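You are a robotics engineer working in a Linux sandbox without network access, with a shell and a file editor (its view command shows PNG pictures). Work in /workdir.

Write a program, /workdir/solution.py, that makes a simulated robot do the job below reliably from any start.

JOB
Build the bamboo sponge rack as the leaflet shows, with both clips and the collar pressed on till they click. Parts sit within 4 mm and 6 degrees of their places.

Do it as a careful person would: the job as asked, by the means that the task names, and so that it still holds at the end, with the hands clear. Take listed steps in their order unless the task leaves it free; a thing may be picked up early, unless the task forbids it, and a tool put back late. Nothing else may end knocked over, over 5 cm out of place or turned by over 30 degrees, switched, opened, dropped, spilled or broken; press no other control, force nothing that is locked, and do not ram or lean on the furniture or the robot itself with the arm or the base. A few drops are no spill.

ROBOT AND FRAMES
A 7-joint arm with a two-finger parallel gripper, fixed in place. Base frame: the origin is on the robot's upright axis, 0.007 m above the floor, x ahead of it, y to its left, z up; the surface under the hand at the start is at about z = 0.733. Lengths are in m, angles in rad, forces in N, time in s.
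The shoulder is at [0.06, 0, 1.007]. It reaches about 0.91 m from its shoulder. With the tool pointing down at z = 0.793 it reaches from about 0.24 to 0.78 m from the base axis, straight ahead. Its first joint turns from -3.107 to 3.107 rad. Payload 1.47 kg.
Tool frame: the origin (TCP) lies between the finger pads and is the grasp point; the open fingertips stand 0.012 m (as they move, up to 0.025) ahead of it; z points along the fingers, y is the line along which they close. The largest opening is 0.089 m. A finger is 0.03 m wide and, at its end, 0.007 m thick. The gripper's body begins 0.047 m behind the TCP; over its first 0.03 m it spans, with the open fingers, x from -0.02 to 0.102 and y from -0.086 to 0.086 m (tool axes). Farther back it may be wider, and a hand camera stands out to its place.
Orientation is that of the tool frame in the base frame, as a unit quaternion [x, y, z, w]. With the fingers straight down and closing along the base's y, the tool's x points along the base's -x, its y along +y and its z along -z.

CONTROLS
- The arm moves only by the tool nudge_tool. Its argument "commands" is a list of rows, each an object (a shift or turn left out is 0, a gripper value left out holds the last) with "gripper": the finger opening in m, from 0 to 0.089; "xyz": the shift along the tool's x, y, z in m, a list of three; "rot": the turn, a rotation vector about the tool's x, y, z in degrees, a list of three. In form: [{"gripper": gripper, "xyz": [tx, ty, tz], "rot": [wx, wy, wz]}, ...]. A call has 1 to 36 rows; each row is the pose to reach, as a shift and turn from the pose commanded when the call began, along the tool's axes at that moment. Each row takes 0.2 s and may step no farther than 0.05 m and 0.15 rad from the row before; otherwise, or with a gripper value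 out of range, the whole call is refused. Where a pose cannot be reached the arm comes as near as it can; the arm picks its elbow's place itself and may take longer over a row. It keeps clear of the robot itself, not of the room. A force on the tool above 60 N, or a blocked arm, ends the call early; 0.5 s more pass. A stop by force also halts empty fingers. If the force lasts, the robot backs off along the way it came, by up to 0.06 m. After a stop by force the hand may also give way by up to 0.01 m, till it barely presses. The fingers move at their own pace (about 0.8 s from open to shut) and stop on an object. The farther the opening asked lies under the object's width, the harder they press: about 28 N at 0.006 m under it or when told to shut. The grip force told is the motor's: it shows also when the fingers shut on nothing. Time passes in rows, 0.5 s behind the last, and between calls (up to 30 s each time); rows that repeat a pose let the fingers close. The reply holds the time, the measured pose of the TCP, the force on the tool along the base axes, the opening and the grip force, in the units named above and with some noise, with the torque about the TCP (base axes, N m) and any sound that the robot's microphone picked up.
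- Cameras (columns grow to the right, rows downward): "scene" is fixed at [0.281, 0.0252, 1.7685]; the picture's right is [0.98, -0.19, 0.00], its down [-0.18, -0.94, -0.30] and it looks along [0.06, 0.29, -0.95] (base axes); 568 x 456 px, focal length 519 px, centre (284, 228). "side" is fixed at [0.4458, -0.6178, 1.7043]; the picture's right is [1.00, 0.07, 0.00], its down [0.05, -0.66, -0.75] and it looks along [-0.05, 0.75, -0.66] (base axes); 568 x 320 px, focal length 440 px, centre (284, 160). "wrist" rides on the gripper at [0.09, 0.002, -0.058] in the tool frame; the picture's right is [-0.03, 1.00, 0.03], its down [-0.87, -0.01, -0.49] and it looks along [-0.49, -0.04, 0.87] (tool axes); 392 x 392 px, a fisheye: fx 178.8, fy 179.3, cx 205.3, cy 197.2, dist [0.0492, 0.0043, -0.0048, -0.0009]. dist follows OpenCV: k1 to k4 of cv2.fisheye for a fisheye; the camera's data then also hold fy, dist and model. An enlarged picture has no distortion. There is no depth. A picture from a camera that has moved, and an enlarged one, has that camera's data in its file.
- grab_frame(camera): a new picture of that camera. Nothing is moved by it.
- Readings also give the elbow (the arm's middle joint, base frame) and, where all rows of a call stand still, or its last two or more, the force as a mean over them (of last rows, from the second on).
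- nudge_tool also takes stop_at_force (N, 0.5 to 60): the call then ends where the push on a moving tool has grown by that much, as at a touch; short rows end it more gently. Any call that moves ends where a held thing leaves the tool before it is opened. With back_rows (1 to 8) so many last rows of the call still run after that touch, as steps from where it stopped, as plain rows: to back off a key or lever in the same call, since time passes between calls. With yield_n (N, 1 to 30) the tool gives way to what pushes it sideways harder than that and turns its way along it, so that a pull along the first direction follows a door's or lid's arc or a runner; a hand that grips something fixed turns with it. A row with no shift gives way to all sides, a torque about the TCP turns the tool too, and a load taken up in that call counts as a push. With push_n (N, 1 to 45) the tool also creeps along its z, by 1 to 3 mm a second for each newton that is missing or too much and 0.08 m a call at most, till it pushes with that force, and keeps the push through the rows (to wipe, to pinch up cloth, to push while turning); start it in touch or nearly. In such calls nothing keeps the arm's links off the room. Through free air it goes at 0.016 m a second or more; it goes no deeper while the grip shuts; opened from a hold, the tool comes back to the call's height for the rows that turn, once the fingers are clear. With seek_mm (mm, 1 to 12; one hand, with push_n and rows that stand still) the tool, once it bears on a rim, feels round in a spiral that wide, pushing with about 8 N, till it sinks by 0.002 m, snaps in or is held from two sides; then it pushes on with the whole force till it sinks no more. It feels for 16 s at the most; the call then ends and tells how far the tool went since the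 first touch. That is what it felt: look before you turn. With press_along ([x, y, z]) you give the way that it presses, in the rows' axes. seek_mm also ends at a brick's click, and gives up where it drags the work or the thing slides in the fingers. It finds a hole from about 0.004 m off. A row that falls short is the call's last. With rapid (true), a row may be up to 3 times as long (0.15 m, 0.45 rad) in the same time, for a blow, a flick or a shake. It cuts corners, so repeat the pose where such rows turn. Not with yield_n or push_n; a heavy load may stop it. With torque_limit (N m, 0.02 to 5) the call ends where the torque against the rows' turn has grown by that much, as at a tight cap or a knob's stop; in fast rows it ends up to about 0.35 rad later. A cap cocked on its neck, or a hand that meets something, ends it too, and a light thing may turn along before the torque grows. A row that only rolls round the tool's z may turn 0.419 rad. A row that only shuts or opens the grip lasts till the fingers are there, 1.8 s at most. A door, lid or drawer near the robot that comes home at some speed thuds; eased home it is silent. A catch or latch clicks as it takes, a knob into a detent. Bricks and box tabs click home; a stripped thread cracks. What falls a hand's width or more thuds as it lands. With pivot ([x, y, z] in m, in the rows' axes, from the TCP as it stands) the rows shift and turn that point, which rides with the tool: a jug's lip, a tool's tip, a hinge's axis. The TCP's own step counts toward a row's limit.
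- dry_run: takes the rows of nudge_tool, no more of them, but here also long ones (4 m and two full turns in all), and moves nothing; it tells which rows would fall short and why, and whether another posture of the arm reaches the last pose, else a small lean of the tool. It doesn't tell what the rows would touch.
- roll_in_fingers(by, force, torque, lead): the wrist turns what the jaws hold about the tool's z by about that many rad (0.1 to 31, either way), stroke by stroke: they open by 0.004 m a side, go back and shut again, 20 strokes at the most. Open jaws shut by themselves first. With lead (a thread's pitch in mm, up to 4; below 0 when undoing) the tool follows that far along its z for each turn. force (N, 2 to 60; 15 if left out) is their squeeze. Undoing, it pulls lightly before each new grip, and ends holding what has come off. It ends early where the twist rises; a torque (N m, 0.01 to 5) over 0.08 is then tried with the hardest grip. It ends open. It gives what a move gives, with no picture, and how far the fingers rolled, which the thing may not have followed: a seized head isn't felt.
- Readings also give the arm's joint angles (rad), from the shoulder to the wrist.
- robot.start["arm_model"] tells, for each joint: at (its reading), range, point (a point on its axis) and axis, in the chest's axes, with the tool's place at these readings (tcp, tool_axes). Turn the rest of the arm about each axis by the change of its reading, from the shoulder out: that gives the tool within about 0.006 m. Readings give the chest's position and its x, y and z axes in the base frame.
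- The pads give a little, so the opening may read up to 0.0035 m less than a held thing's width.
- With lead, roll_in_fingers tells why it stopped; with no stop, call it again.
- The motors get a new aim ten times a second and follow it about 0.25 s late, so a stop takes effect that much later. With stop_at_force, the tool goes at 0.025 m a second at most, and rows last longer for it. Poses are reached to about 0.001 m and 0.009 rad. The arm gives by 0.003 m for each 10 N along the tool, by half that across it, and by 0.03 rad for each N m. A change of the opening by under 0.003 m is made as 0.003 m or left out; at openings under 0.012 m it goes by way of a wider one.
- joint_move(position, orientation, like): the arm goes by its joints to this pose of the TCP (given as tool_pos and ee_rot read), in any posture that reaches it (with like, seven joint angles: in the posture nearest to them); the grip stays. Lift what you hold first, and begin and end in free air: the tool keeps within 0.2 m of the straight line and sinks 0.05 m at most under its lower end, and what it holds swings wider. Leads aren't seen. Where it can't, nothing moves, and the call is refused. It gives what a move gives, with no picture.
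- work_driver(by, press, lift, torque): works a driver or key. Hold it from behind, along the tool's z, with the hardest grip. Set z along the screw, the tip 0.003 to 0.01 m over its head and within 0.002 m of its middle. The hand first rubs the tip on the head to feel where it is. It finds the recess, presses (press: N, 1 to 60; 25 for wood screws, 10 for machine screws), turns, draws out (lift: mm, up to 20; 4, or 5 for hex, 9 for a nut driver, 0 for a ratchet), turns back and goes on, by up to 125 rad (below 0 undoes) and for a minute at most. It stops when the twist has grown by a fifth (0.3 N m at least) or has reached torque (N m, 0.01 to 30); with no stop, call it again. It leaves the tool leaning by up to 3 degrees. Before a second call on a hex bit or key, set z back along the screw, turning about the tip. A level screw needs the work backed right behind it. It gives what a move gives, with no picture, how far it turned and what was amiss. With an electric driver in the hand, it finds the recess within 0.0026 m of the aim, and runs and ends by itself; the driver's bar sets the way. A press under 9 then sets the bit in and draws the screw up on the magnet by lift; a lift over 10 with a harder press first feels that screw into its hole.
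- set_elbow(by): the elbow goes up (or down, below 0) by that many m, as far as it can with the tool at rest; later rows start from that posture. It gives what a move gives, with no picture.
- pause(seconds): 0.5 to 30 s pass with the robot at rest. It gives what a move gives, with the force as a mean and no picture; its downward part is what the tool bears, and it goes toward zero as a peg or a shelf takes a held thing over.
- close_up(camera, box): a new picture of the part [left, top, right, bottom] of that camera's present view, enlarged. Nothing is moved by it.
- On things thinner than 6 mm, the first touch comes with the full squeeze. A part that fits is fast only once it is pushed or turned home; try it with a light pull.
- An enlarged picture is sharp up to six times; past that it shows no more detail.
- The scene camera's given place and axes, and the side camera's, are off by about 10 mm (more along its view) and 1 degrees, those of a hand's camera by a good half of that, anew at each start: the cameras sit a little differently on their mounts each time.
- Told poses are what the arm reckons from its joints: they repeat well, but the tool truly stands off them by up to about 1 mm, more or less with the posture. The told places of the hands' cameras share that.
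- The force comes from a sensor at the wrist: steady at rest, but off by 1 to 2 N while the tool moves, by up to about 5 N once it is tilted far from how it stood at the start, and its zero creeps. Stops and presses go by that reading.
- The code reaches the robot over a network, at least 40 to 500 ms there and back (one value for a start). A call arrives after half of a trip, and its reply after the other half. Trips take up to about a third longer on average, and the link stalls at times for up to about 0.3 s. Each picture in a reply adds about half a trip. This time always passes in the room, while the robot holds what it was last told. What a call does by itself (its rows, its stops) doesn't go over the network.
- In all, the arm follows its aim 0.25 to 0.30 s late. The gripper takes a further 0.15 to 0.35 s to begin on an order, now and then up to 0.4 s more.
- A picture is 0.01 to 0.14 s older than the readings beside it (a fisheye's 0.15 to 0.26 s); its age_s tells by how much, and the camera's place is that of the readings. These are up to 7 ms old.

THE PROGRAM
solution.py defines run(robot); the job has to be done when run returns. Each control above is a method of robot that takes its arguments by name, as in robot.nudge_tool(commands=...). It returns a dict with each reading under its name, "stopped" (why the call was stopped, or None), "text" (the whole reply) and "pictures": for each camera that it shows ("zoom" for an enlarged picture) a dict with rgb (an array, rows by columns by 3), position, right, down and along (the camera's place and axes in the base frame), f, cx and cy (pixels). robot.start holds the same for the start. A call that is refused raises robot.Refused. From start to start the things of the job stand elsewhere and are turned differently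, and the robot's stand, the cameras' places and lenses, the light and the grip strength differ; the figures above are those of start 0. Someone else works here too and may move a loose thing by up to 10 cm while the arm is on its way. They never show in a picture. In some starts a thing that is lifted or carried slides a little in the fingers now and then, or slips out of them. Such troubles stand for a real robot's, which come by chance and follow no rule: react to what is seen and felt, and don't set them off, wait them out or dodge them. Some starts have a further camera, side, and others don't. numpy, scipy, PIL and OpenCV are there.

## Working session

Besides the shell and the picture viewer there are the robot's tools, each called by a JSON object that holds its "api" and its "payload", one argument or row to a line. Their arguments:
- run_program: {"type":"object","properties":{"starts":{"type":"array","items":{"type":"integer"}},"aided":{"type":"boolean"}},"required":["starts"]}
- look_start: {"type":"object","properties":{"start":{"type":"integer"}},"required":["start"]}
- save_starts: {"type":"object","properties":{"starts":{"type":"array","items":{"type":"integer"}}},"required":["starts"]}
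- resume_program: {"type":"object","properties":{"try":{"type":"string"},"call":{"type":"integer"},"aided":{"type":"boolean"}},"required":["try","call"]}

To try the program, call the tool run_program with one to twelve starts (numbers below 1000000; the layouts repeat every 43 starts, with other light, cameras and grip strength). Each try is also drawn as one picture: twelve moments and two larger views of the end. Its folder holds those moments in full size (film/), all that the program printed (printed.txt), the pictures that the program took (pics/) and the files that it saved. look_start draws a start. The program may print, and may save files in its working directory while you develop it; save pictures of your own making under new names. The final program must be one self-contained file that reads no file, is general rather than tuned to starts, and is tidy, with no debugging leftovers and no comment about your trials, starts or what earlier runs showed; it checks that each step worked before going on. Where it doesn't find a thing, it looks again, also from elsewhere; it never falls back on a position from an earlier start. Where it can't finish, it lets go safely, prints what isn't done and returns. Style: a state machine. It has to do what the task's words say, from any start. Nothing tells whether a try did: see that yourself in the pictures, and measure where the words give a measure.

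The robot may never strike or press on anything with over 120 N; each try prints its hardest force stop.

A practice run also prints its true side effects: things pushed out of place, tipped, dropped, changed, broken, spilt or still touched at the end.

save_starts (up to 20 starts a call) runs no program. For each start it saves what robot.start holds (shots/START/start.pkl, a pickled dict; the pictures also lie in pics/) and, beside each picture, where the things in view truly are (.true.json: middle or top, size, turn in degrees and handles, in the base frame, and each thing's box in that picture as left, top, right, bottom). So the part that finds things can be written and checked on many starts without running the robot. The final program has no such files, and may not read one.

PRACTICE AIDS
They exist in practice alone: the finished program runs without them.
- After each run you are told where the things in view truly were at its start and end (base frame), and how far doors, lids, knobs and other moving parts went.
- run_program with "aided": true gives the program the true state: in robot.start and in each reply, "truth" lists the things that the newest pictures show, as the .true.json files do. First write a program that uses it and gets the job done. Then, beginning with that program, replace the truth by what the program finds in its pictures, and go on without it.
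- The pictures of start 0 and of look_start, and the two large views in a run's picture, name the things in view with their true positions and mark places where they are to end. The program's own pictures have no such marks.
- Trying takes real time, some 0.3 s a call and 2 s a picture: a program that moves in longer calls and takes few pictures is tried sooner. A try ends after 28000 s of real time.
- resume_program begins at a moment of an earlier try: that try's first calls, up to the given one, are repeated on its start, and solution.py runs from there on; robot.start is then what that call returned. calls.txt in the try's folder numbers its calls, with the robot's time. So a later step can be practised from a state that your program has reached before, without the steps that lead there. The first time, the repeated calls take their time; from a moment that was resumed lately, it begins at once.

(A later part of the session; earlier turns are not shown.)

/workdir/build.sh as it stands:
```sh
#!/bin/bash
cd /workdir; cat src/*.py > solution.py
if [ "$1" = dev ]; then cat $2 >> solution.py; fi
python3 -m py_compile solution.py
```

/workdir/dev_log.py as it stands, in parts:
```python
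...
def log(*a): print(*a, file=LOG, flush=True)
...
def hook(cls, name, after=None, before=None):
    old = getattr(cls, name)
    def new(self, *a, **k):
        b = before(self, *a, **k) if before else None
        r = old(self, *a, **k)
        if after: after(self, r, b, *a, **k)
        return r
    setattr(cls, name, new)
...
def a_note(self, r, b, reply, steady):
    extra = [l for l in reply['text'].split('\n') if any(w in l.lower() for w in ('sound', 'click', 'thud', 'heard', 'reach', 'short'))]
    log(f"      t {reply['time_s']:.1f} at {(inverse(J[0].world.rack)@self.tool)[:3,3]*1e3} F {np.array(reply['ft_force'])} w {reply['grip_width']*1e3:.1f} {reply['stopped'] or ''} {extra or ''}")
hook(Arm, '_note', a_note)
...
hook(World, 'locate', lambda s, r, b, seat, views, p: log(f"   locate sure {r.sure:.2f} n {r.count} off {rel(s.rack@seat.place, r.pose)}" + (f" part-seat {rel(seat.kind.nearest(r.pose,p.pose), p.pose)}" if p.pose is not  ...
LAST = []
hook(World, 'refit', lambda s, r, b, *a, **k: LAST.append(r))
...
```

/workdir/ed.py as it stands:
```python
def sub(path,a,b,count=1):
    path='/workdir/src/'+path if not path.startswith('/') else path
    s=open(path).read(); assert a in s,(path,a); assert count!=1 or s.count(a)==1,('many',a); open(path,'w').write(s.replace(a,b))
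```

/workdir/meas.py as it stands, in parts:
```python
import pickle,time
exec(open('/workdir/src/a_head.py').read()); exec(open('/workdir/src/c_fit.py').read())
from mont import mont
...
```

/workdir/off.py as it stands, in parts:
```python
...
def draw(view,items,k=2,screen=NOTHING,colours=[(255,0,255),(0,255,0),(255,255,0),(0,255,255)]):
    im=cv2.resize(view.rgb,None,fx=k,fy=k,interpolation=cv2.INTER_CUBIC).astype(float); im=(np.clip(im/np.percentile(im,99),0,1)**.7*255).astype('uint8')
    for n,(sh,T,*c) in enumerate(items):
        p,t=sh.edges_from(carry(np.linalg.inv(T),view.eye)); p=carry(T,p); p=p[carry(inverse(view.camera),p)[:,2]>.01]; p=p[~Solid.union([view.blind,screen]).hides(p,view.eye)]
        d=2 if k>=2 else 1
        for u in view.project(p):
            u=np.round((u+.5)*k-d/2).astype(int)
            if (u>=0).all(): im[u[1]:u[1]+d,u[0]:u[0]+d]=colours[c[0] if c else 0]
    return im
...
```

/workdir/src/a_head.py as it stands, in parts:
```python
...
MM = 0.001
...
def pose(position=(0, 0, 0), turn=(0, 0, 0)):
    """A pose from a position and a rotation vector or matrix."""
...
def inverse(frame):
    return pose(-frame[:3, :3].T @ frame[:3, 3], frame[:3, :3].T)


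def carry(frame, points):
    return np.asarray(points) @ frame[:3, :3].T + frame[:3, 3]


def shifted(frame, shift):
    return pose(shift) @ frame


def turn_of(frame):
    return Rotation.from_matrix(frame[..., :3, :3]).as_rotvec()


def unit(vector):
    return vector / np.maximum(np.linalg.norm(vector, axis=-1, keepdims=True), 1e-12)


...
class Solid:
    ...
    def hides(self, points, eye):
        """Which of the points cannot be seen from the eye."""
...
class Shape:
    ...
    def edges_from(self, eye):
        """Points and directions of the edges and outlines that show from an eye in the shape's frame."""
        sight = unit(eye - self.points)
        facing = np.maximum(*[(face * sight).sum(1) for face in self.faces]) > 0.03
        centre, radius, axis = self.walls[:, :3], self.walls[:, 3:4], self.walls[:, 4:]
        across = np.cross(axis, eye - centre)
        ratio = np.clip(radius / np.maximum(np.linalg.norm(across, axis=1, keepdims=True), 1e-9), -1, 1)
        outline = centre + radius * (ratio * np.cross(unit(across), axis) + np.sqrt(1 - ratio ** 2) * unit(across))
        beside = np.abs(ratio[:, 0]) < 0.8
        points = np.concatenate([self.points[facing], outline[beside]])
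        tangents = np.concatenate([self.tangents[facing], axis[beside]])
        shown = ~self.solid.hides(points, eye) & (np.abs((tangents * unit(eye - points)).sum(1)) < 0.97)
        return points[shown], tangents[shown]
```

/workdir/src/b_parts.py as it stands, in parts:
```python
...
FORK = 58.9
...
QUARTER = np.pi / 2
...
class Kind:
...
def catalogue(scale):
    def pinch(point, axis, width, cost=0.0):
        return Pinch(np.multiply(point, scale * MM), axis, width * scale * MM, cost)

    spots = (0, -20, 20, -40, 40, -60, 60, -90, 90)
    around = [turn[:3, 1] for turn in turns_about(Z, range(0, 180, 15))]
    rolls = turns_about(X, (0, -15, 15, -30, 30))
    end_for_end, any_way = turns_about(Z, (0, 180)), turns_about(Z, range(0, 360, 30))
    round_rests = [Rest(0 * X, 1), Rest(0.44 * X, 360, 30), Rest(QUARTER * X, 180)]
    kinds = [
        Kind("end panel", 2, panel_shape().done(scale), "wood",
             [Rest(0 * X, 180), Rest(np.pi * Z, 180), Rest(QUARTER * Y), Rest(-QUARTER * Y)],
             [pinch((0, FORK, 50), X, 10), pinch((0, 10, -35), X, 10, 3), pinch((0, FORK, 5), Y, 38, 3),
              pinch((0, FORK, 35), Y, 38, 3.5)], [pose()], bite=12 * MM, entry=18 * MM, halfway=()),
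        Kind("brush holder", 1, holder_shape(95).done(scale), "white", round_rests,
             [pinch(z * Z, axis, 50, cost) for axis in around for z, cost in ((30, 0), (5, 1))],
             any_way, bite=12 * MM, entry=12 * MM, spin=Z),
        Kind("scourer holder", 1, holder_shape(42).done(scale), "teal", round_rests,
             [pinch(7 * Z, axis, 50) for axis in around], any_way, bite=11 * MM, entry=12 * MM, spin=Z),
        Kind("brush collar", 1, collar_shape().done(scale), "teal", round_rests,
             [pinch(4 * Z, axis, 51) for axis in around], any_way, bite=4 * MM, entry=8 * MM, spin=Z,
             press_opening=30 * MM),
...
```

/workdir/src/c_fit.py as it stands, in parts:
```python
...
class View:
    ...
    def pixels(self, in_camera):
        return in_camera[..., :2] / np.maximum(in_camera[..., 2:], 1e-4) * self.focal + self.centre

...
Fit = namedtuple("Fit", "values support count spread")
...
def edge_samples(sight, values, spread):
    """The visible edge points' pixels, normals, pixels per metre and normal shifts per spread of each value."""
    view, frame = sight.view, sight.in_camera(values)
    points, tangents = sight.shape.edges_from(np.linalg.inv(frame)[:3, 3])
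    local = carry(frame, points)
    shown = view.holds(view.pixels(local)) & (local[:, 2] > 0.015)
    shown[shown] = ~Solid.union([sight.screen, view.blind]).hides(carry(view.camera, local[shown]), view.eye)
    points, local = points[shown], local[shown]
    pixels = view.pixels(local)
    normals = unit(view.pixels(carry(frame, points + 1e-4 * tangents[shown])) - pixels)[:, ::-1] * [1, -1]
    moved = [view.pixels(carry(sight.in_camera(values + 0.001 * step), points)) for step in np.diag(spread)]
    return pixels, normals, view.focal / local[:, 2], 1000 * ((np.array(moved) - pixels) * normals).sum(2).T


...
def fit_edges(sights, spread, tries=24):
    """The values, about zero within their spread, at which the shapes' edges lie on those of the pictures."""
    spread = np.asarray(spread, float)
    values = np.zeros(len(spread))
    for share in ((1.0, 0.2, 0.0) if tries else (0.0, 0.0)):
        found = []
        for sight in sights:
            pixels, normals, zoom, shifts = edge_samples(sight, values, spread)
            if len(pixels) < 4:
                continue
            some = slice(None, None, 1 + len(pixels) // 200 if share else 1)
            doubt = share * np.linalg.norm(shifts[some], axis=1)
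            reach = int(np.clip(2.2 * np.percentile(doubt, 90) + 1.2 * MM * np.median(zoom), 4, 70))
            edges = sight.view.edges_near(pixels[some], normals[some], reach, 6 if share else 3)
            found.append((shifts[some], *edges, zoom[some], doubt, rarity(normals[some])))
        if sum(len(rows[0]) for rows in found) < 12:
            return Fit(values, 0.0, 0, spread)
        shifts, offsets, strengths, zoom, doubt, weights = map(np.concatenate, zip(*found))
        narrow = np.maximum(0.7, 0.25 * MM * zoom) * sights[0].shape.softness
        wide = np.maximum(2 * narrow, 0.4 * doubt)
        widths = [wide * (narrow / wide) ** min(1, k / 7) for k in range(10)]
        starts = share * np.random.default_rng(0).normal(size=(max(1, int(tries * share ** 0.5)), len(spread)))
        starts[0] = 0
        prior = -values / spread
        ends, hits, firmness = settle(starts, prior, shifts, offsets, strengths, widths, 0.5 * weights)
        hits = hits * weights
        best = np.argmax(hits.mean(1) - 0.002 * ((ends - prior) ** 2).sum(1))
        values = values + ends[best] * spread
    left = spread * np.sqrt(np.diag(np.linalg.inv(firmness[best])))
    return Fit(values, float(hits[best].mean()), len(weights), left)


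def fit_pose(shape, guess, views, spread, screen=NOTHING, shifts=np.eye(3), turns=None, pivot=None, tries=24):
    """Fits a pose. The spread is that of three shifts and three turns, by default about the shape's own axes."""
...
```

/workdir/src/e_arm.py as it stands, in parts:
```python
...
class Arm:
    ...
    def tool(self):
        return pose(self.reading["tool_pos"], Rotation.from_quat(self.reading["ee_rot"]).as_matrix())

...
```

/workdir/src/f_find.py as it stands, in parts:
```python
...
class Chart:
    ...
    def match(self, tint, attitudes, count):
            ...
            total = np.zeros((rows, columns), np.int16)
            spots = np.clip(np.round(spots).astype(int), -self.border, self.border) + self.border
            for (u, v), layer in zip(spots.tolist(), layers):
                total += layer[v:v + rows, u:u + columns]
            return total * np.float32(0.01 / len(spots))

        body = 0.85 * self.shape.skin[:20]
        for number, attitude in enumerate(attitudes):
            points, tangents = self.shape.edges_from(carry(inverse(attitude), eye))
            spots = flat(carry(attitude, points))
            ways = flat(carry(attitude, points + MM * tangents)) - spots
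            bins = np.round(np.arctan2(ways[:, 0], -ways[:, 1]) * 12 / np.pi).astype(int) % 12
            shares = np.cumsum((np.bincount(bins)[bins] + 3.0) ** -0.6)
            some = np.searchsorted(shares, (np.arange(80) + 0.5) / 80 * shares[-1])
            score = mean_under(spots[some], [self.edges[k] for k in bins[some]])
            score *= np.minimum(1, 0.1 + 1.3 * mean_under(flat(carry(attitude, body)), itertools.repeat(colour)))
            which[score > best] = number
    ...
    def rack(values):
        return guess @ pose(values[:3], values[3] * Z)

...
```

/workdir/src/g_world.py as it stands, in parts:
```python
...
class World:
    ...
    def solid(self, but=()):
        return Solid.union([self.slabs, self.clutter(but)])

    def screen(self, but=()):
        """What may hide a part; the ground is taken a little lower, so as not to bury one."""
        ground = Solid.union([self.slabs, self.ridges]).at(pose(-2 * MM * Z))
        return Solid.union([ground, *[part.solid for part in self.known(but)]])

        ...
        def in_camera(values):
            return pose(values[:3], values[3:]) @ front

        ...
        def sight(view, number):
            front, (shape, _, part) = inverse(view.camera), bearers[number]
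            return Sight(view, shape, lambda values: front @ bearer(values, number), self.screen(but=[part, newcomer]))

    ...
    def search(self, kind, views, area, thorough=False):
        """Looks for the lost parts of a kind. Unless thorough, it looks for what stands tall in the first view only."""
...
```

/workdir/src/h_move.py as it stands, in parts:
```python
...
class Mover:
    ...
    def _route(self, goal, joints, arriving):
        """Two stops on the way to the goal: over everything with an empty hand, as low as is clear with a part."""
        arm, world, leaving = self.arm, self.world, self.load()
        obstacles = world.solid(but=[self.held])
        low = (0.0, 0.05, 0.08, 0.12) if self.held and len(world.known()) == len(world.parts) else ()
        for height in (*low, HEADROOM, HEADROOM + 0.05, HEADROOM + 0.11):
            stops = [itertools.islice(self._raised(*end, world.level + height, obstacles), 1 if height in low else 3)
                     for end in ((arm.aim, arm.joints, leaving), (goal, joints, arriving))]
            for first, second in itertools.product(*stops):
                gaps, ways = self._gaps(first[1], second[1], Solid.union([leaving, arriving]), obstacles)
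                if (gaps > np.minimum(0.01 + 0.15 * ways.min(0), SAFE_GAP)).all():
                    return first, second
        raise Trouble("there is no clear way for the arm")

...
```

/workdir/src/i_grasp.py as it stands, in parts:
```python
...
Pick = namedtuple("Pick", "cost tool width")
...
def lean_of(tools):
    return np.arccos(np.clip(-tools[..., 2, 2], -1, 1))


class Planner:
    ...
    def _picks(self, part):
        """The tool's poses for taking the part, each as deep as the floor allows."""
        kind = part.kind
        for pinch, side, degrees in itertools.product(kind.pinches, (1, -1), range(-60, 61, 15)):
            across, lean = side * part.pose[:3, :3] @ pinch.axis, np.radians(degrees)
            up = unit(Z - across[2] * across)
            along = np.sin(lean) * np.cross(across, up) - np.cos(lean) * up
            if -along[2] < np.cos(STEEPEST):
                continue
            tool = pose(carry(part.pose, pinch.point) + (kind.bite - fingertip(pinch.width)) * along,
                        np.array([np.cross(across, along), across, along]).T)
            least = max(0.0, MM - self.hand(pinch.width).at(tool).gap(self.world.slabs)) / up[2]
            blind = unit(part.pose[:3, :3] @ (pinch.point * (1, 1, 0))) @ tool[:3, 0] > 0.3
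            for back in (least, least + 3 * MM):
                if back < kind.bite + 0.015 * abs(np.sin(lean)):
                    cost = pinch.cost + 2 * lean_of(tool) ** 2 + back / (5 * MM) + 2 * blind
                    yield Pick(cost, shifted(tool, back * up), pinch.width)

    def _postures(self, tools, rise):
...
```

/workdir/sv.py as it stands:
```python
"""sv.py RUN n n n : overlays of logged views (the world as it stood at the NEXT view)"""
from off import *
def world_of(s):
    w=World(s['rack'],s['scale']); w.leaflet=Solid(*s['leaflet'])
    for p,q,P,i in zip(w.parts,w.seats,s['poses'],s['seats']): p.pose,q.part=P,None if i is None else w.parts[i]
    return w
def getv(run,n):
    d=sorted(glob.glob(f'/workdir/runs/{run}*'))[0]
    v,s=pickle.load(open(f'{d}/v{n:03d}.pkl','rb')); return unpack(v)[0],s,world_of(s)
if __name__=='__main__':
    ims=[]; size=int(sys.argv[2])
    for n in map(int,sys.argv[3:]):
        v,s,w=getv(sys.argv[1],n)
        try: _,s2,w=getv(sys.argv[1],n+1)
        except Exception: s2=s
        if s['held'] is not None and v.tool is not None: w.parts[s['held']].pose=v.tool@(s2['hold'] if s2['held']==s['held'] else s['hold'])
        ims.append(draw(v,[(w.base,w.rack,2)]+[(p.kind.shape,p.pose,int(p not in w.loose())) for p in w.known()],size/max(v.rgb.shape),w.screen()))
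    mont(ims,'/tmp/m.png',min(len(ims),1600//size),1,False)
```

View /workdir/runs/013_start0/film.png

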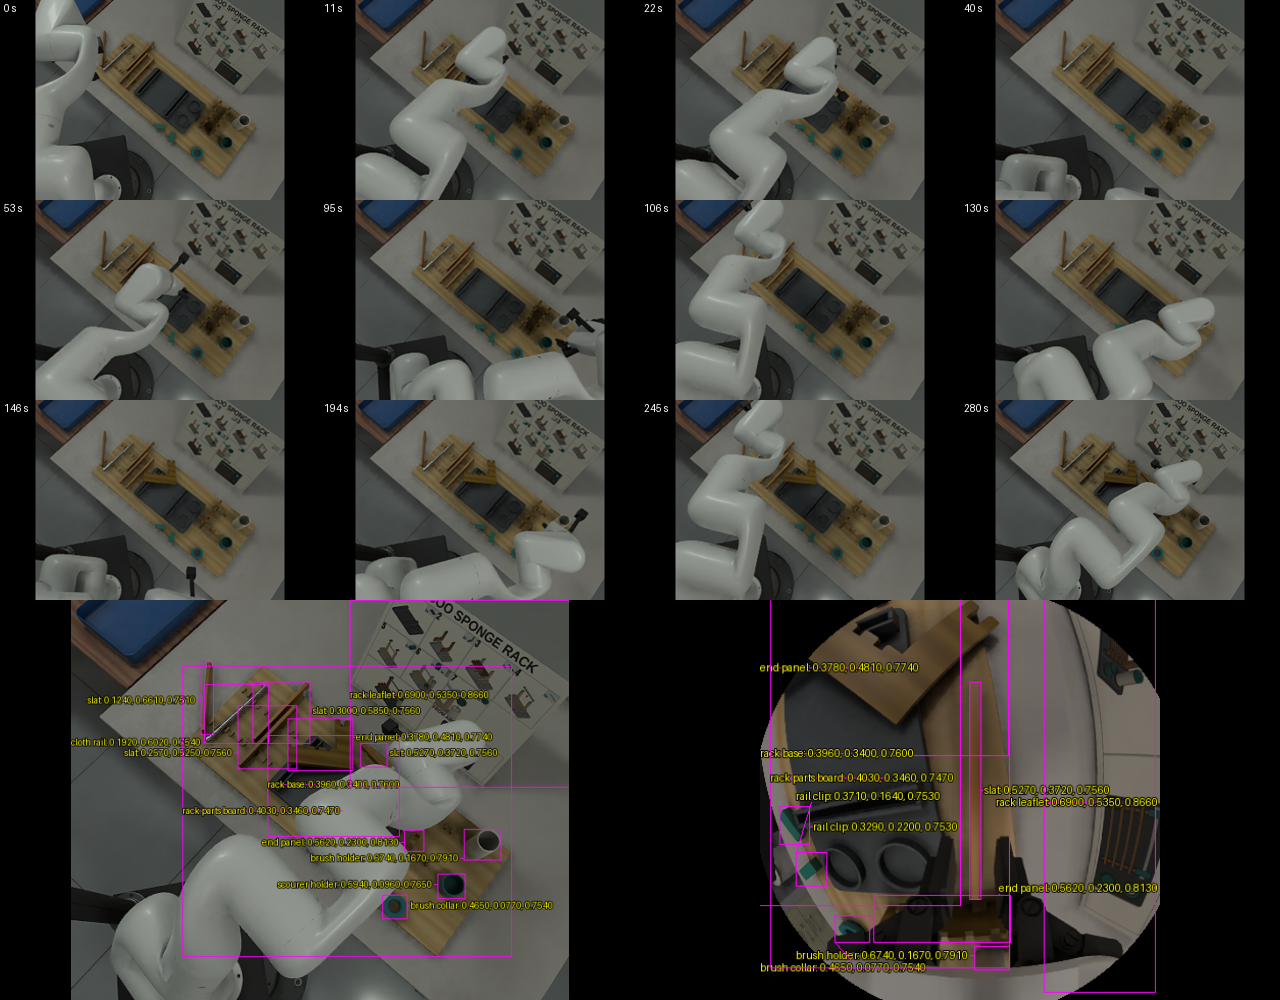

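```bash
cd /workdir && python3 - <<'E'
from ed import sub
sub('b_parts.py','''             [pinch((0, FORK, 50), X, 10), pinch((0, 10, -35), X, 10, 3), pinch((0, FORK, 5), Y, 38, 3),
              pinch((0, FORK, 35), Y, 38, 3.5)], [pose()], bite=12 * MM, entry=18 * MM, halfway=()),''',
'''             [pinch((0, y, z), X, 10, cost) for y, z, cost in ((FORK, 50, 0), (10, -38, 3), (-52, -38, 4))]
             + [pinch((0, FORK, z), Y, 38, 3 + z / 40) for z in (0, 16, 32, 48)]
             + [pinch((0, y, -45), Z, 50, 3 - y / 40) for y in (4, -24, -52)],
             [pose()], bite=12 * MM, entry=18 * MM, halfway=(-QUARTER * X,)),''')
sub('i_grasp.py','''            for back in (least, least + 3 * MM):
                if back < kind.bite + 0.015 * abs(np.sin(lean)):
                    cost = pinch.cost + 2 * lean_of(tool) ** 2 + back / (5 * MM) + 2 * blind
                    yield Pick(cost, shifted(tool, back * up), pinch.width)
''','''            full = kind.bite * np.cos(lean) + 0.015 * abs(np.sin(lean))
            for depth in [full - least] + [depth for depth in SHALLOW_BITES if depth < full - least - 1.5 * MM]:
                if depth > 0:
                    weak = (full - depth) / 0.01 + 3 * np.exp(-depth / 0.002)
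                    cost = pinch.cost + 2 * lean_of(tool) ** 2 + weak + 2 * blind
                    yield Pick(cost, shifted(tool, (full - depth) * up), pinch.width)
''')
sub('i_grasp.py','PLAYS = ','SHALLOW_BITES = (8 * MM, 3.5 * MM, 1 * MM)\nPLAYS = ')
sub('h_move.py','(0.0, 0.05, 0.08, 0.12)','(0.0, 0.05, 0.08, 0.12, 0.16)')
sub('/workdir/dev_log.py',"""    extra = [l for l in reply['text'].split('\\n') if any(w in l.lower() for w in ('sound', 'click', 'thud', 'heard', 'reach', 'short'))]""",
"""    extra = [l for l in reply['text'].split('\\n') if l.strip() and not l.startswith(('time_s','tool_pos','ee_rot','ft_','mean force','grip_w','finger_f','joint ang','elbow','chest'))] + [(k, reply[k]) for k in reply if 'sound' in k]""")
sub('/workdir/dev_log.py',"{reply['stopped'] or ''} {extra or ''}","{'STOP' if reply['stopped'] else ''} {str(extra or '')[:150]}")
sub('/workdir/dev_log.py',"LAST = []","""hook(World, '_follow_up', lambda s, r, b, part, *a: log(f"   follow {part.kind.name} sure {r.sure:.2f} n {r.count} at {(inverse(s.rack)@r.pose)[:3,3]*1e3} up {r.pose[2,:3]} real {time.time()-T0:.0f}"))
LAST = []""")
E
./build.sh dev dev_log.py
```

```text
(no output)
```

{"api": "run_program", "payload": {
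  "starts": [1]
}}

```text
start 1: the program ran to its end; ended at 285 s after 203 calls; force stops 0; side effects: none; picture: runs/014_start1/film.png
truly, at the start (base frame, m): end panel middle [0.604, 0.201, 0.813], turned 130.0 degrees; end panel middle [0.635, 0.164, 0.813], turned 130.0 degrees; slat middle [0.325, 0.459, 0.756], turned -140.0 degrees; slat middle [0.49, 0.45, 0.756], turned 132.0 degrees; slat middle [0.273, 0.521, 0.756], turned 18.0 degrees; slat middle [0.151, 0.6, 0.745], turned -155.0 degrees; cloth rail middle [0.221, 0.584, 0.754], turned -140.0 degrees; brush holder middle [0.734, 0.152, 0.791], turned 58.0 degrees; scourer holder middle [0.686, 0.064, 0.766], turned 80.0 degrees; rail clip middle [0.593, 0.317, 0.753], turned -60.0 degrees; rail clip middle [0.547, 0.069, 0.753], turned 169.0 degrees; brush collar middle [0.581, 0.007, 0.754], turned 123.0 degrees; rack base middle [0.439, 0.308, 0.761], turned -50.0 degrees; rack parts board middle [0.446, 0.314, 0.748], turned -50.0 degrees
truly, at the end (base frame, m): end panel middle [0.465, 0.277, 0.827], turned -50.0 degrees; end panel middle [0.359, 0.402, 0.827], turned -50.0 degrees; slat middle [0.325, 0.459, 0.756], turned -140.0 degrees; slat middle [0.49, 0.45, 0.756], turned 132.0 degrees; slat middle [0.273, 0.521, 0.756], turned 18.0 degrees; slat middle [0.425, 0.351, 0.803], turned 130.0 degrees; cloth rail middle [0.221, 0.584, 0.754], turned -140.0 degrees; brush holder middle [0.734, 0.152, 0.791], turned 58.0 degrees; scourer holder middle [0.686, 0.064, 0.766], turned 80.0 degrees; rail clip middle [0.593, 0.317, 0.753], turned -60.0 degrees; rail clip middle [0.547, 0.069, 0.753], turned 169.0 degrees; brush collar middle [0.581, 0.007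, 0.754], turned 123.0 degrees; rack base middle [0.439, 0.308, 0.761], turned -50.0 degrees; rack parts board middle [0.446, 0.314, 0.748], turned -50.0 degrees; rack leaflet middle [0.666, 0.57, 0.867], turned -62.0 degrees
Could not see that the part sits in its seat: the slat is not in its seat.
Could not see that the part sits in its seat: the slat is not in its seat.
real 235 troubles 2 open 10
```

```bash
cd /workdir && cat > lg.sh <<'E'
#!/bin/bash
# short log: lg.sh RUN [from-pattern]
sed -n "/${2:-== CHOOSE}/,\$p" $(ls -d runs/$1* | head -1)/log.txt | awk '/^      t/ && !/STOP|\[.*\[.*\[/ {next} /^== (CHOOSE|APPROACH|GRASP|CARRY|RELEASE)/ {next} /^   view/ {v=$2; next} /^   (locate|recheck)/ {print "v" v $0; next} {print}' | sed 's/  */ /g; s/\[ /[/g; s/ \]/]/g' | cut -c1-${3:-170}
E
chmod +x lg.sh; ./lg.sh 014 | grep -v "recheck.*\(holder\|clip\|collar\|rail\)" | head -80
```

```text
 PLAN end panel seat 0 cost 0.8 from [236.8 57.8 68.] to [-123.2 0. 81.1] w 10 open 26/26 lean [0. 0.3] tcp [0. 56.8 61.1]
 t 86.5 at [269.6 -22.4 268.3] F [-0.2 0.3 -0.5] w 25.2 ["joints allow a turn about the tool's z of: [3.84, -2.094]"]
v13 recheck end panel sure 0.67 n 262 moved [-0.4 -0.2 -0.2][-0. 0. -0.1]
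 t 92.2 at [236.2 0.6 172.9] F [-0.3 -0.2 -0.5] w 25.2 ["joints allow a turn about the tool's z of: [3.665, -2.618]"]
 t 96.3 at [236.2 0.4 128.4] F [-0.1 -0.3 -0.6] w 25.2 ["joints allow a turn about the tool's z of: [4.189, -2.793]"]
 t 98.5 at [236.2 0.4 128.6] F [-0.4 -0.1 -0.6] w 9.6 ["joints allow a turn about the tool's z of: [4.189, -2.793]"]
 t 101.0 at [236. 0.2 158.6] F [0. 0. -1.1] w 9.6 ["joints allow a turn about the tool's z of: [3.665, -3.142]"]
== INSERT real 96 sim 107.7
 hold sure [0.65] n 237 change [0.3 -0.2 -0.3][-0.4 -0.5 -0.1]
v14 locate sure 0.72 n 185 off [0.7 0.1 -0.5][-0. -0.1 0.] part-seat [-0.6 0.5 43.3][0.6 0.5 -0.2]
 t 111.8 at [-122.9 57.3 163.6] F [-0.4 -0.3 -1.2] w 9.6 ["joints allow a turn about the tool's z of: [6.283, -0.175]"]
 hold sure [0.69] n 237 change [0. -0. 0.][0.1 -0. 0.]
v15 locate sure 0.63 n 375 off [0.5 0.2 -0.7][-0.2 -0.1 0.] part-seat [1.2 0.1 22.][0.3 -0. 0.2]
 t 114.1 at [-122.7 57.7 160.8] F [-0.3 -0.4 -0.9] w 9.6 ["joints allow a turn about the tool's z of: [6.283, -0.175]"]
 t 118.1 at [-123.2 58. 142.1] F [-0.6 0.1 -0.1] w 9.6 STOP ["joints allow a turn about the tool's z of: [6.283, -0.175]", "stopped in row 17: the force on the tool chang
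 hold sure [0.71] n 237 change [-0. 0. -0.][0. -0. 0.]
v16 locate sure 0.63 n 542 off [0.4 -0. -0.9][-0.1 -0.2 0.] part-seat [0.3 0.6 1.5][-0.1 0.1 0.1]
 t 121.4 at [-123.3 58.6 142.2] F [-1.6 -0.9 0.2] w 9.6 ["joints allow a turn about the tool's z of: [6.283, -0.175]"]
 t 123.5 at [-123.3 58.6 142.2] F [0. -0.1 -0.2] w 26.0 ["joints allow a turn about the tool's z of: [6.283, -0.175]"]
 t 125.8 at [-124.1 58.5 197.5] F [-0.2 -0.2 -0.8] w 26.0 ["joints allow a turn about the tool's z of: [6.283, -0.175]"]
== CHECK real 116 sim 125.8
v17 locate sure 0.60 n 533 off [0.2 -0.3 -0.8][0.1 -0.3 0.] part-seat [0.3 0.6 1.2][-0.4 0.4 -0.]
 sits True sure 0.70
 PLAN end panel seat 1 cost 1.4 from [188.4 58. 67.7] to [40.8 0. 81.1] w 10 open 26/26 lean [0.1 0.1] tcp [-0. 56.9 61.1]
 t 129.4 at [-124.1 58. 204.7] F [-0.3 0.1 -0.7] w 26.0 ["joints allow a turn about the tool's z of: [6.283, -0.175]"]
v18 recheck end panel sure 0.64 n 262 moved [-0. -0.4 0.][0.3 0. 0.]
 t 137.5 at [188.5 0.5 172.5] F [-0.2 -0.3 -0.4] w 26.0 ["joints allow a turn about the tool's z of: [3.491, -2.793]"]
 t 141.7 at [189. 0.6 128.6] F [-0.2 -0.1 -0.3] w 26.0 ["joints allow a turn about the tool's z of: [4.014, -2.793]"]
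 t 143.9 at [189. 0.6 128.8] F [-0.4 -0.1 -0.6] w 9.6 ["joints allow a turn about the tool's z of: [4.014, -2.793]"]
 t 146.4 at [188.4 0.7 158.9] F [-0.2 -0.2 -1.3] w 9.6 ["joints allow a turn about the tool's z of: [3.491, -2.793]"]
== INSERT real 134 sim 153.4
 hold sure [0.67] n 237 change [0. -0.1 -0.2][-0.1 -0.4 -0.1]
v19 locate sure 0.61 n 346 off [0.7 -0.3 -0.3][-0. 0.1 0.1] part-seat [0.4 0.6 43.3][0.3 0.1 0.3]
 t 157.4 at [41.3 57. 163.7] F [-0.1 -0.2 -1.3] w 9.6 ["joints allow a turn about the tool's z of: [0.175, -6.109]"]
 hold sure [0.69] n 237 change [0.1 -0. -0.1][0. -0. 0.]
v20 locate sure 0.55 n 667 off [0.6 -0.5 -0.2][0.1 0.1 0.1] part-seat [-0.1 0.2 22.][-0.2 0.1 -0.2]
 t 159.8 at [41.2 56.8 161.9] F [-0.2 -0.3 -1.1] w 9.6 ["joints allow a turn about the tool's z of: [0.175, -6.283]"]
 t 163.9 at [41.3 56.6 142.4] F [-0.6 -0.1 2.8] w 9.6 ["joints allow a turn about the tool's z of: [0.175, -6.283]"]
 hold sure [0.71] n 237 change [-0.1 0. 0.2][-0. 0. -0.1]
v21 locate sure 0.54 n 951 off [0.6 -0.4 -0.2][-0. 0. 0.] part-seat [0.4 0.1 0.7][0.1 0.2 -0.2]
 t 166.0 at [41.3 56.5 142.3] F [-0.2 -0.2 -0.3] w 9.6 ["joints allow a turn about the tool's z of: [0.175, -6.283]"]
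 t 168.0 at [41.3 56.6 142.4] F [0. -0.3 -0.6] w 26.0 ["joints allow a turn about the tool's z of: [0.175, -6.283]"]
 t 170.4 at [41.6 56.2 197.4] F [-0.1 0. -0.7] w 26.0 ["joints allow a turn about the tool's z of: [0.175, -6.109]"]
== CHECK real 150 sim 170.4
v22 locate sure 0.56 n 893 off [0.6 -0.3 -0.1][-0.1 0. 0.1] part-seat [0. 0.2 0.6][-0.3 0.1 -0.2]
 sits True sure 0.70
 PLAN slat seat 2 cost 0.2 from [-409.2 -34.1 -1.5] to [-41.2 17.4 56.9] w 9 open 25/25 lean [0.1 0.1] tcp [0. -0. 19.7]
 t 174.4 at [41.3 57. 204.8] F [0.2 0.1 -0.8] w 26.0 ["joints allow a turn about the tool's z of: [0.175, -6.109]"]
v23 recheck slat sure 0.83 n 142 moved [1. 0.6 0.6][-0.1 0.1 -0.]
 t 185.6 at [-408.2 -33.4 62.7] F [0.2 -0.1 -0.2] w 26.0 ["joints allow a turn about the tool's z of: [3.665, -1.396]"]
 t 189.7 at [-408.5 -33.4 18.8] F [0. -0.1 -0.4] w 26.0 ["joints allow a turn about the tool's z of: [3.491, -1.396]"]
 t 191.9 at [-408.5 -33.4 19.] F [-0.1 0.1 -0.6] w 8.8 ["joints allow a turn about the tool's z of: [3.491, -1.396]"]
 t 194.4 at [-408.1 -33.5 48.3] F [-0.1 -0.1 -0.8] w 8.8 ["joints allow a turn about the tool's z of: [3.665, -1.396]"]
== INSERT real 168 sim 199.1
 hold sure [0.63] n 116 change [-0.2 -0.1 -0.5][0. 0.3 -0.1]
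v24 locate sure 0.59 n 547 off [-0. -0.7 -0.2][-0.4 -0.1 0.] part-seat [-0.3 -0.2 41.8][0.4 0.5 0.1]
 t 203.3 at [-41.2 17.1 95.8] F [-0.1 0.2 -0.5] w 8.8 ["joints allow a turn about the tool's z of: [5.236, -2.269]"]
 hold sure [0.76] n 117 change [0.7 -0. -0.3][0. 0.1 0.]
v25 locate sure 0.59 n 1039 off [0. -0.6 -0.1][-0.4 -0.1 0.] part-seat [-1. -0.7 20.2][-0.2 0.1 0.]
 t 205.7 at [-40.3 17.1 93.6] F [0. -0.2 -0.3] w 8.8 ["joints allow a turn about the tool's z of: [5.236, -2.269]"]
 t 209.9 at [-40.6 17.5 77.] F [-0.2 -0.3 -0.1] w 8.8 STOP ["joints allow a turn about the tool's z of: [5.236, -2.269]", "stopped in row 16: the force on the tool change
 hold sure [0.76] n 117 change [-0.8 0. 0.][-0. 0.2 -0.]
v26 locate sure 0.60 n 1406 off [0. -0.6 -0.1][-0.4 -0.1 0.1] part-seat [0.4 0.2 1.2][0.3 0.8 0.1]
 t 213.4 at [-40.4 17.9 77.3] F [-1.6 -2. 0.9] w 8.8 ["joints allow a turn about the tool's z of: [5.236, -2.269]"]
 t 215.4 at [-40.5 17.8 77.3] F [-0.1 -0.2 -0.2] w 24.7 ["joints allow a turn about the tool's z of: [5.236, -2.269]"]
 t 217.7 at [-40.2 17.8 131.4] F [-0.2 0. -0.5] w 24.7 ["joints allow a turn about the tool's z of: [4.712, -1.571]"]
== CHECK real 187 sim 217.7
v27 locate sure 0.55 n 1302 off [0.1 -0.4 -0.][-0.4 -0.1 0.1] part-seat [0.6 0.6 3.5][0.3 -0.9 -0.1]
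 sits False sure 0.84
 TROUBLE
== RECOVER real 188 sim 217.7
 t 221.2 at [-39.4 18.4 161.1] F [0.2 0. -0.4] w 24.7 ["joints allow a turn about the tool's z of: [4.712, -1.571]"]
== SURVEY real 189 sim 221.2
v31 recheck slat sure 0.65 n 465 moved [0. -0.1 0.1][0. -0. -0.]
v31 recheck slat sure 0.62 n 587 moved [-0. -0. -0.1][-0. 0.1 0.1]
v31 recheck slat sure 0.70 n 628 moved [-0. -0. 0.4][-0.1 0.1 -0.]
v31 recheck slat sure 0.65 n 406 moved [0. 0.5 -4.2][-0.2 1.2 0.]
 holder [309.3 126. 46.]T0; holder [345.9 33.5 20.6]T0; collar [322. -84.2 9.1]T0; l clip [92. 124.5 7.2]T0; l clip [252.5 -70.3 8.1]T0; slat [-269.2 9.1 10.5]T0; slat [-
 PLAN slat seat 2 cost 0.1 from [-40.5 18.1 56.2] to [-41.2 17.4 56.9] w 9 open 25/25 lean [0.3 0.2] tcp [-0.1 0. 19.7]
 t 249.5 at [268.9 -22.6 268.9] F [0.3 -0.3 -0.2] w 24.7 ["joints allow a turn about the tool's z of: [3.84, -2.094]"]
```

```bash
cd /workdir && python3 - <<'E'
from ed import sub
sub('/workdir/dev_log.py',"'elbow','chest'","'elbow','chest','joints allow','stopped in row'")
sub('/workdir/dev_log.py',"{'STOP' if reply['stopped'] else ''}","{'STOP '+reply['stopped'].replace('the force on the tool changed by as much as was asked','touch').split(';')[0] if reply['stopped'] else ''}")
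sub('a_head.py','''        """Points and directions of the edges and outlines that show from an eye in the shape's frame."""''','''        """Points, directions and outward ways of the edges and outlines that show from an eye in the shape's frame."""''')
sub('a_head.py','''        shown = ~self.solid.hides(points, eye) & (np.abs((tangents * unit(eye - points)).sum(1)) < 0.97)
        return points[shown], tangents[shown]''','''        outwards = np.concatenate([sum(self.faces)[facing], unit(outline - centre)[beside]])
        shown = ~self.solid.hides(points, eye) & (np.abs((tangents * unit(eye - points)).sum(1)) < 0.97)
        return points[shown], tangents[shown], outwards[shown]''')
sub('f_find.py','points, tangents = self.shape','points, tangents, _ = self.shape')
sub('/workdir/off.py','p,t=sh.edges_from','p,t,_=sh.edges_from')
sub('c_fit.py','''    """The visible edge points' pixels, normals, pixels per metre and normal shifts per spread of each value."""
    view, frame = sight.view, sight.in_camera(values)
    points, tangents = sight.shape.edges_from(np.linalg.inv(frame)[:3, 3])
''','''    """The visible edge points' pixels, normals, pixels per metre and normal shifts per spread of each value.

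    The last value swells the shape: rounded edges and blur make things look a little thicker or thinner.
    """
    view, frame = sight.view, sight.in_camera(values[:-1])
    points, tangents, outwards = sight.shape.edges_from(inverse(frame)[:3, 3])
    points = points + values[-1] * outwards
''')
sub('c_fit.py','''    moved = [view.pixels(carry(sight.in_camera(values + 0.001 * step), points)) for step in np.diag(spread)]
''','''    moved = [view.pixels(carry(sight.in_camera((values + step)[:-1]), points + step[-1] * outwards[shown]))
             for step in 0.001 * np.diag(spread)]
''')
sub('c_fit.py','''    spread = np.asarray(spread, float)
    values''','''    spread = np.append(spread, 0.1 * MM)
    values''')
sub('c_fit.py','return Fit(values, 0.0, 0, spread)','return Fit(values[:-1], 0.0, 0, 0)')
sub('c_fit.py','''    left = spread * np.sqrt(np.diag(np.linalg.inv(firmness[best])))
    return Fit(values, float(hits[best].mean()), len(weights), left)''','''    return Fit(values[:-1], float(hits[best].mean()), len(weights), values[-1])''')
E
cat > t12.py <<'E'
from sv import *
def rel(w,a,b):
    R=w.rack[:3,:3].T; return f"{R@(b[:3,3]-a[:3,3])*1e3}{np.degrees(R@turn_of(b@inverse(a)))}"
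for n in map(int,sys.argv[2:]):
    v,s,w=getv(sys.argv[1],n); p=w.parts[s['plan'][1]]
    g=v.tool@s['hold'] if s['held'] is not None else p.pose
    T,f=fit_pose(p.kind.shape,g,[v],[.0015]*3+[.02]*3,w.screen(but=[p]),tries=60)
    print(n,p.kind.name,'held' if s['held'] is not None else '',round(f.support,2),f.count,rel(w,g,T),'swell',round(f.spread*1e3,2))
E
python3 t12.py 014 13 14 15 16 17 18 19 22 23 24 25 26 27;  python3 sv.py 014 520 15 25 27
```

```text
13 end panel  0.67 262 [-0.38 -0.24 -0.26][ 0.2   0.02 -0.09] swell -0.0
14 end panel held 0.66 237 [-0.21  0.23 -0.19][0.54 0.45 0.11] swell 0.01
15 end panel held 0.7 237 [ 0.07  0.02 -0.08][-0.03 -0.09 -0.02] swell 0.04
16 end panel held 0.71 237 [-0.04  0.03 -0.02][-0.02 -0.   -0.03] swell 0.02
17 end panel  0.7 262 [ 0.32 -0.3  -0.09][-0.13  0.19 -0.05] swell 0.02
18 end panel  0.65 262 [-0.04 -0.51 -0.1 ][ 0.61 -0.01  0.06] swell -0.02
19 end panel held 0.67 237 [ 0.05  0.4  -0.15][0.41 0.15 0.13] swell 0.0
22 end panel  0.7 262 [0.53 0.11 0.13][-0.47 -0.17  0.04] swell 0.02
23 slat  0.84 142 [1.   0.63 0.21][ 0.12 -0.05 -0.05] swell 0.04
24 slat held 0.65 115 [ 0.14 -0.08  0.  ][-0.1   0.11  0.13] swell 0.05
25 slat held 0.77 116 [-0.76 -0.05 -0.21][-0.2  -0.19 -0.01] swell 0.05
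26 slat held 0.76 116 [-1.16  0.05 -0.14][ 0.24 -0.23 -0.  ] swell 0.04
27 slat  0.87 142 [-0.2   0.21 -0.49][-0.01 -0.07 -0.09] swell 0.09
```

View /tmp/m.png

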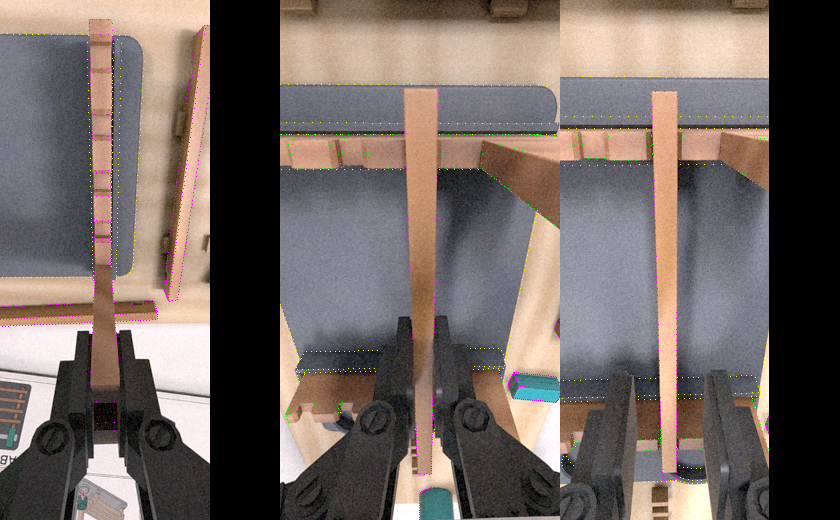

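```bash
cd /workdir && sed -i 's/-4\.4, /-4.45, /g; s/ 4\.4, / 4.45, /g' src/b_parts.py && grep -n "4\.45" src/b_parts.py | wc -l && cat > res.py <<'E'
import sys,glob,shutil,re
d=sorted(glob.glob(f'runs/{sys.argv[1]}*'))[0]
S=sorted(glob.glob(d+'/state_*.pkl'))
if len(sys.argv)<3: print(' '.join(s.split('state_')[1][:-4].lstrip('0') for s in S)); sys.exit()
f=[s for s in S if sys.argv[2] in s.split('state_')[1]][0]; shutil.copy(f,'resume.pkl'); t=float(f.split('state_')[1].split('_')[0])
L=open(d+'/calls.txt').read().split('\n')
for l in L:
    m=re.search(r'([\d.]+) ?s',l)
    if m and abs(float(m.group(1))-t)<2: print(l[:110])
E
python3 res.py 014; python3 res.py 014 170.4_CHOOSE; ./build.sh dev dev_log.py
```

```text
4
39.2_SURVEY 59.0_CHOOSE 107.7_INSERT 125.8_CHOOSE 153.4_INSERT 170.4_CHOOSE 199.1_INSERT 221.2_SURVEY 243.3_CHOOSE 266.9_INSERT
116 170.4 s nudge_tool
117 170.6 s close_up
118 171.0 s close_up
```

{"api": "resume_program", "payload": {
  "try": "014_start1",
  "call": 116
}}

```text
start 1: the program ran to its end; ended at 499 s after 216 calls; force stops 0; side effects: rack clip1 is still touched; picture: runs/015_start1/film.png
truly, at the start (base frame, m): end panel middle [0.604, 0.201, 0.813], turned 130.0 degrees; end panel middle [0.635, 0.164, 0.813], turned 130.0 degrees; slat middle [0.325, 0.459, 0.756], turned -140.0 degrees; slat middle [0.49, 0.45, 0.756], turned 132.0 degrees; slat middle [0.273, 0.521, 0.756], turned 18.0 degrees; slat middle [0.151, 0.6, 0.745], turned -155.0 degrees; cloth rail middle [0.221, 0.584, 0.754], turned -140.0 degrees; brush holder middle [0.734, 0.152, 0.791], turned 58.0 degrees; scourer holder middle [0.686, 0.064, 0.766], turned 80.0 degrees; rail clip middle [0.593, 0.317, 0.753],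 turned -60.0 degrees; rail clip middle [0.547, 0.069, 0.753], turned 169.0 degrees; brush collar middle [0.581, 0.007, 0.754], turned 123.0 degrees; rack base middle [0.439, 0.308, 0.761], turned -50.0 degrees; rack parts board middle [0.446, 0.314, 0.748], turned -50.0 degrees
truly, at the end (base frame, m): end panel middle [0.463, 0.28, 0.827], turned -50.0 degrees; end panel middle [0.36, 0.402, 0.859], turned -50.0 degrees; slat middle [0.364, 0.298, 0.82], turned 130.0 degrees; slat middle [0.385, 0.315, 0.82], turned 130.0 degrees; slat middle [0.406, 0.333, 0.82], turned -50.0 degrees; slat middle [0.426, 0.35, 0.82], turned 130.0 degrees; cloth rail middle [0.455, 0.377, 0.901], turned 130.0 degrees; brush holder middle [0.734, 0.152, 0.791], turned 58.0 degrees; scourer holder middle [0.686, 0.064, 0.766], turned 80.0 degrees; rail clip middle [0.593, 0.317, 0.753], turned -60.0 degrees; rail clip middle [0.404, 0.439, 0.927], turned 130.0 degrees; brush collar middle [0.581, 0.007, 0.754], turned 123.0 degrees; rack base middle [0.439, 0.308, 0.761], turned -50.0 degrees; rack parts board middle [0.446, 0.314, 0.748], turned -50.0 degrees; rack leaflet middle [0.666, 0.57, 0.867], turned -62.0 degrees
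Could not press it till it clicks: the arm was held up.
Could not line it up with its seat and let it in: the seat of the rail clip is not to be made out.
real 402 troubles 2 open 5
```

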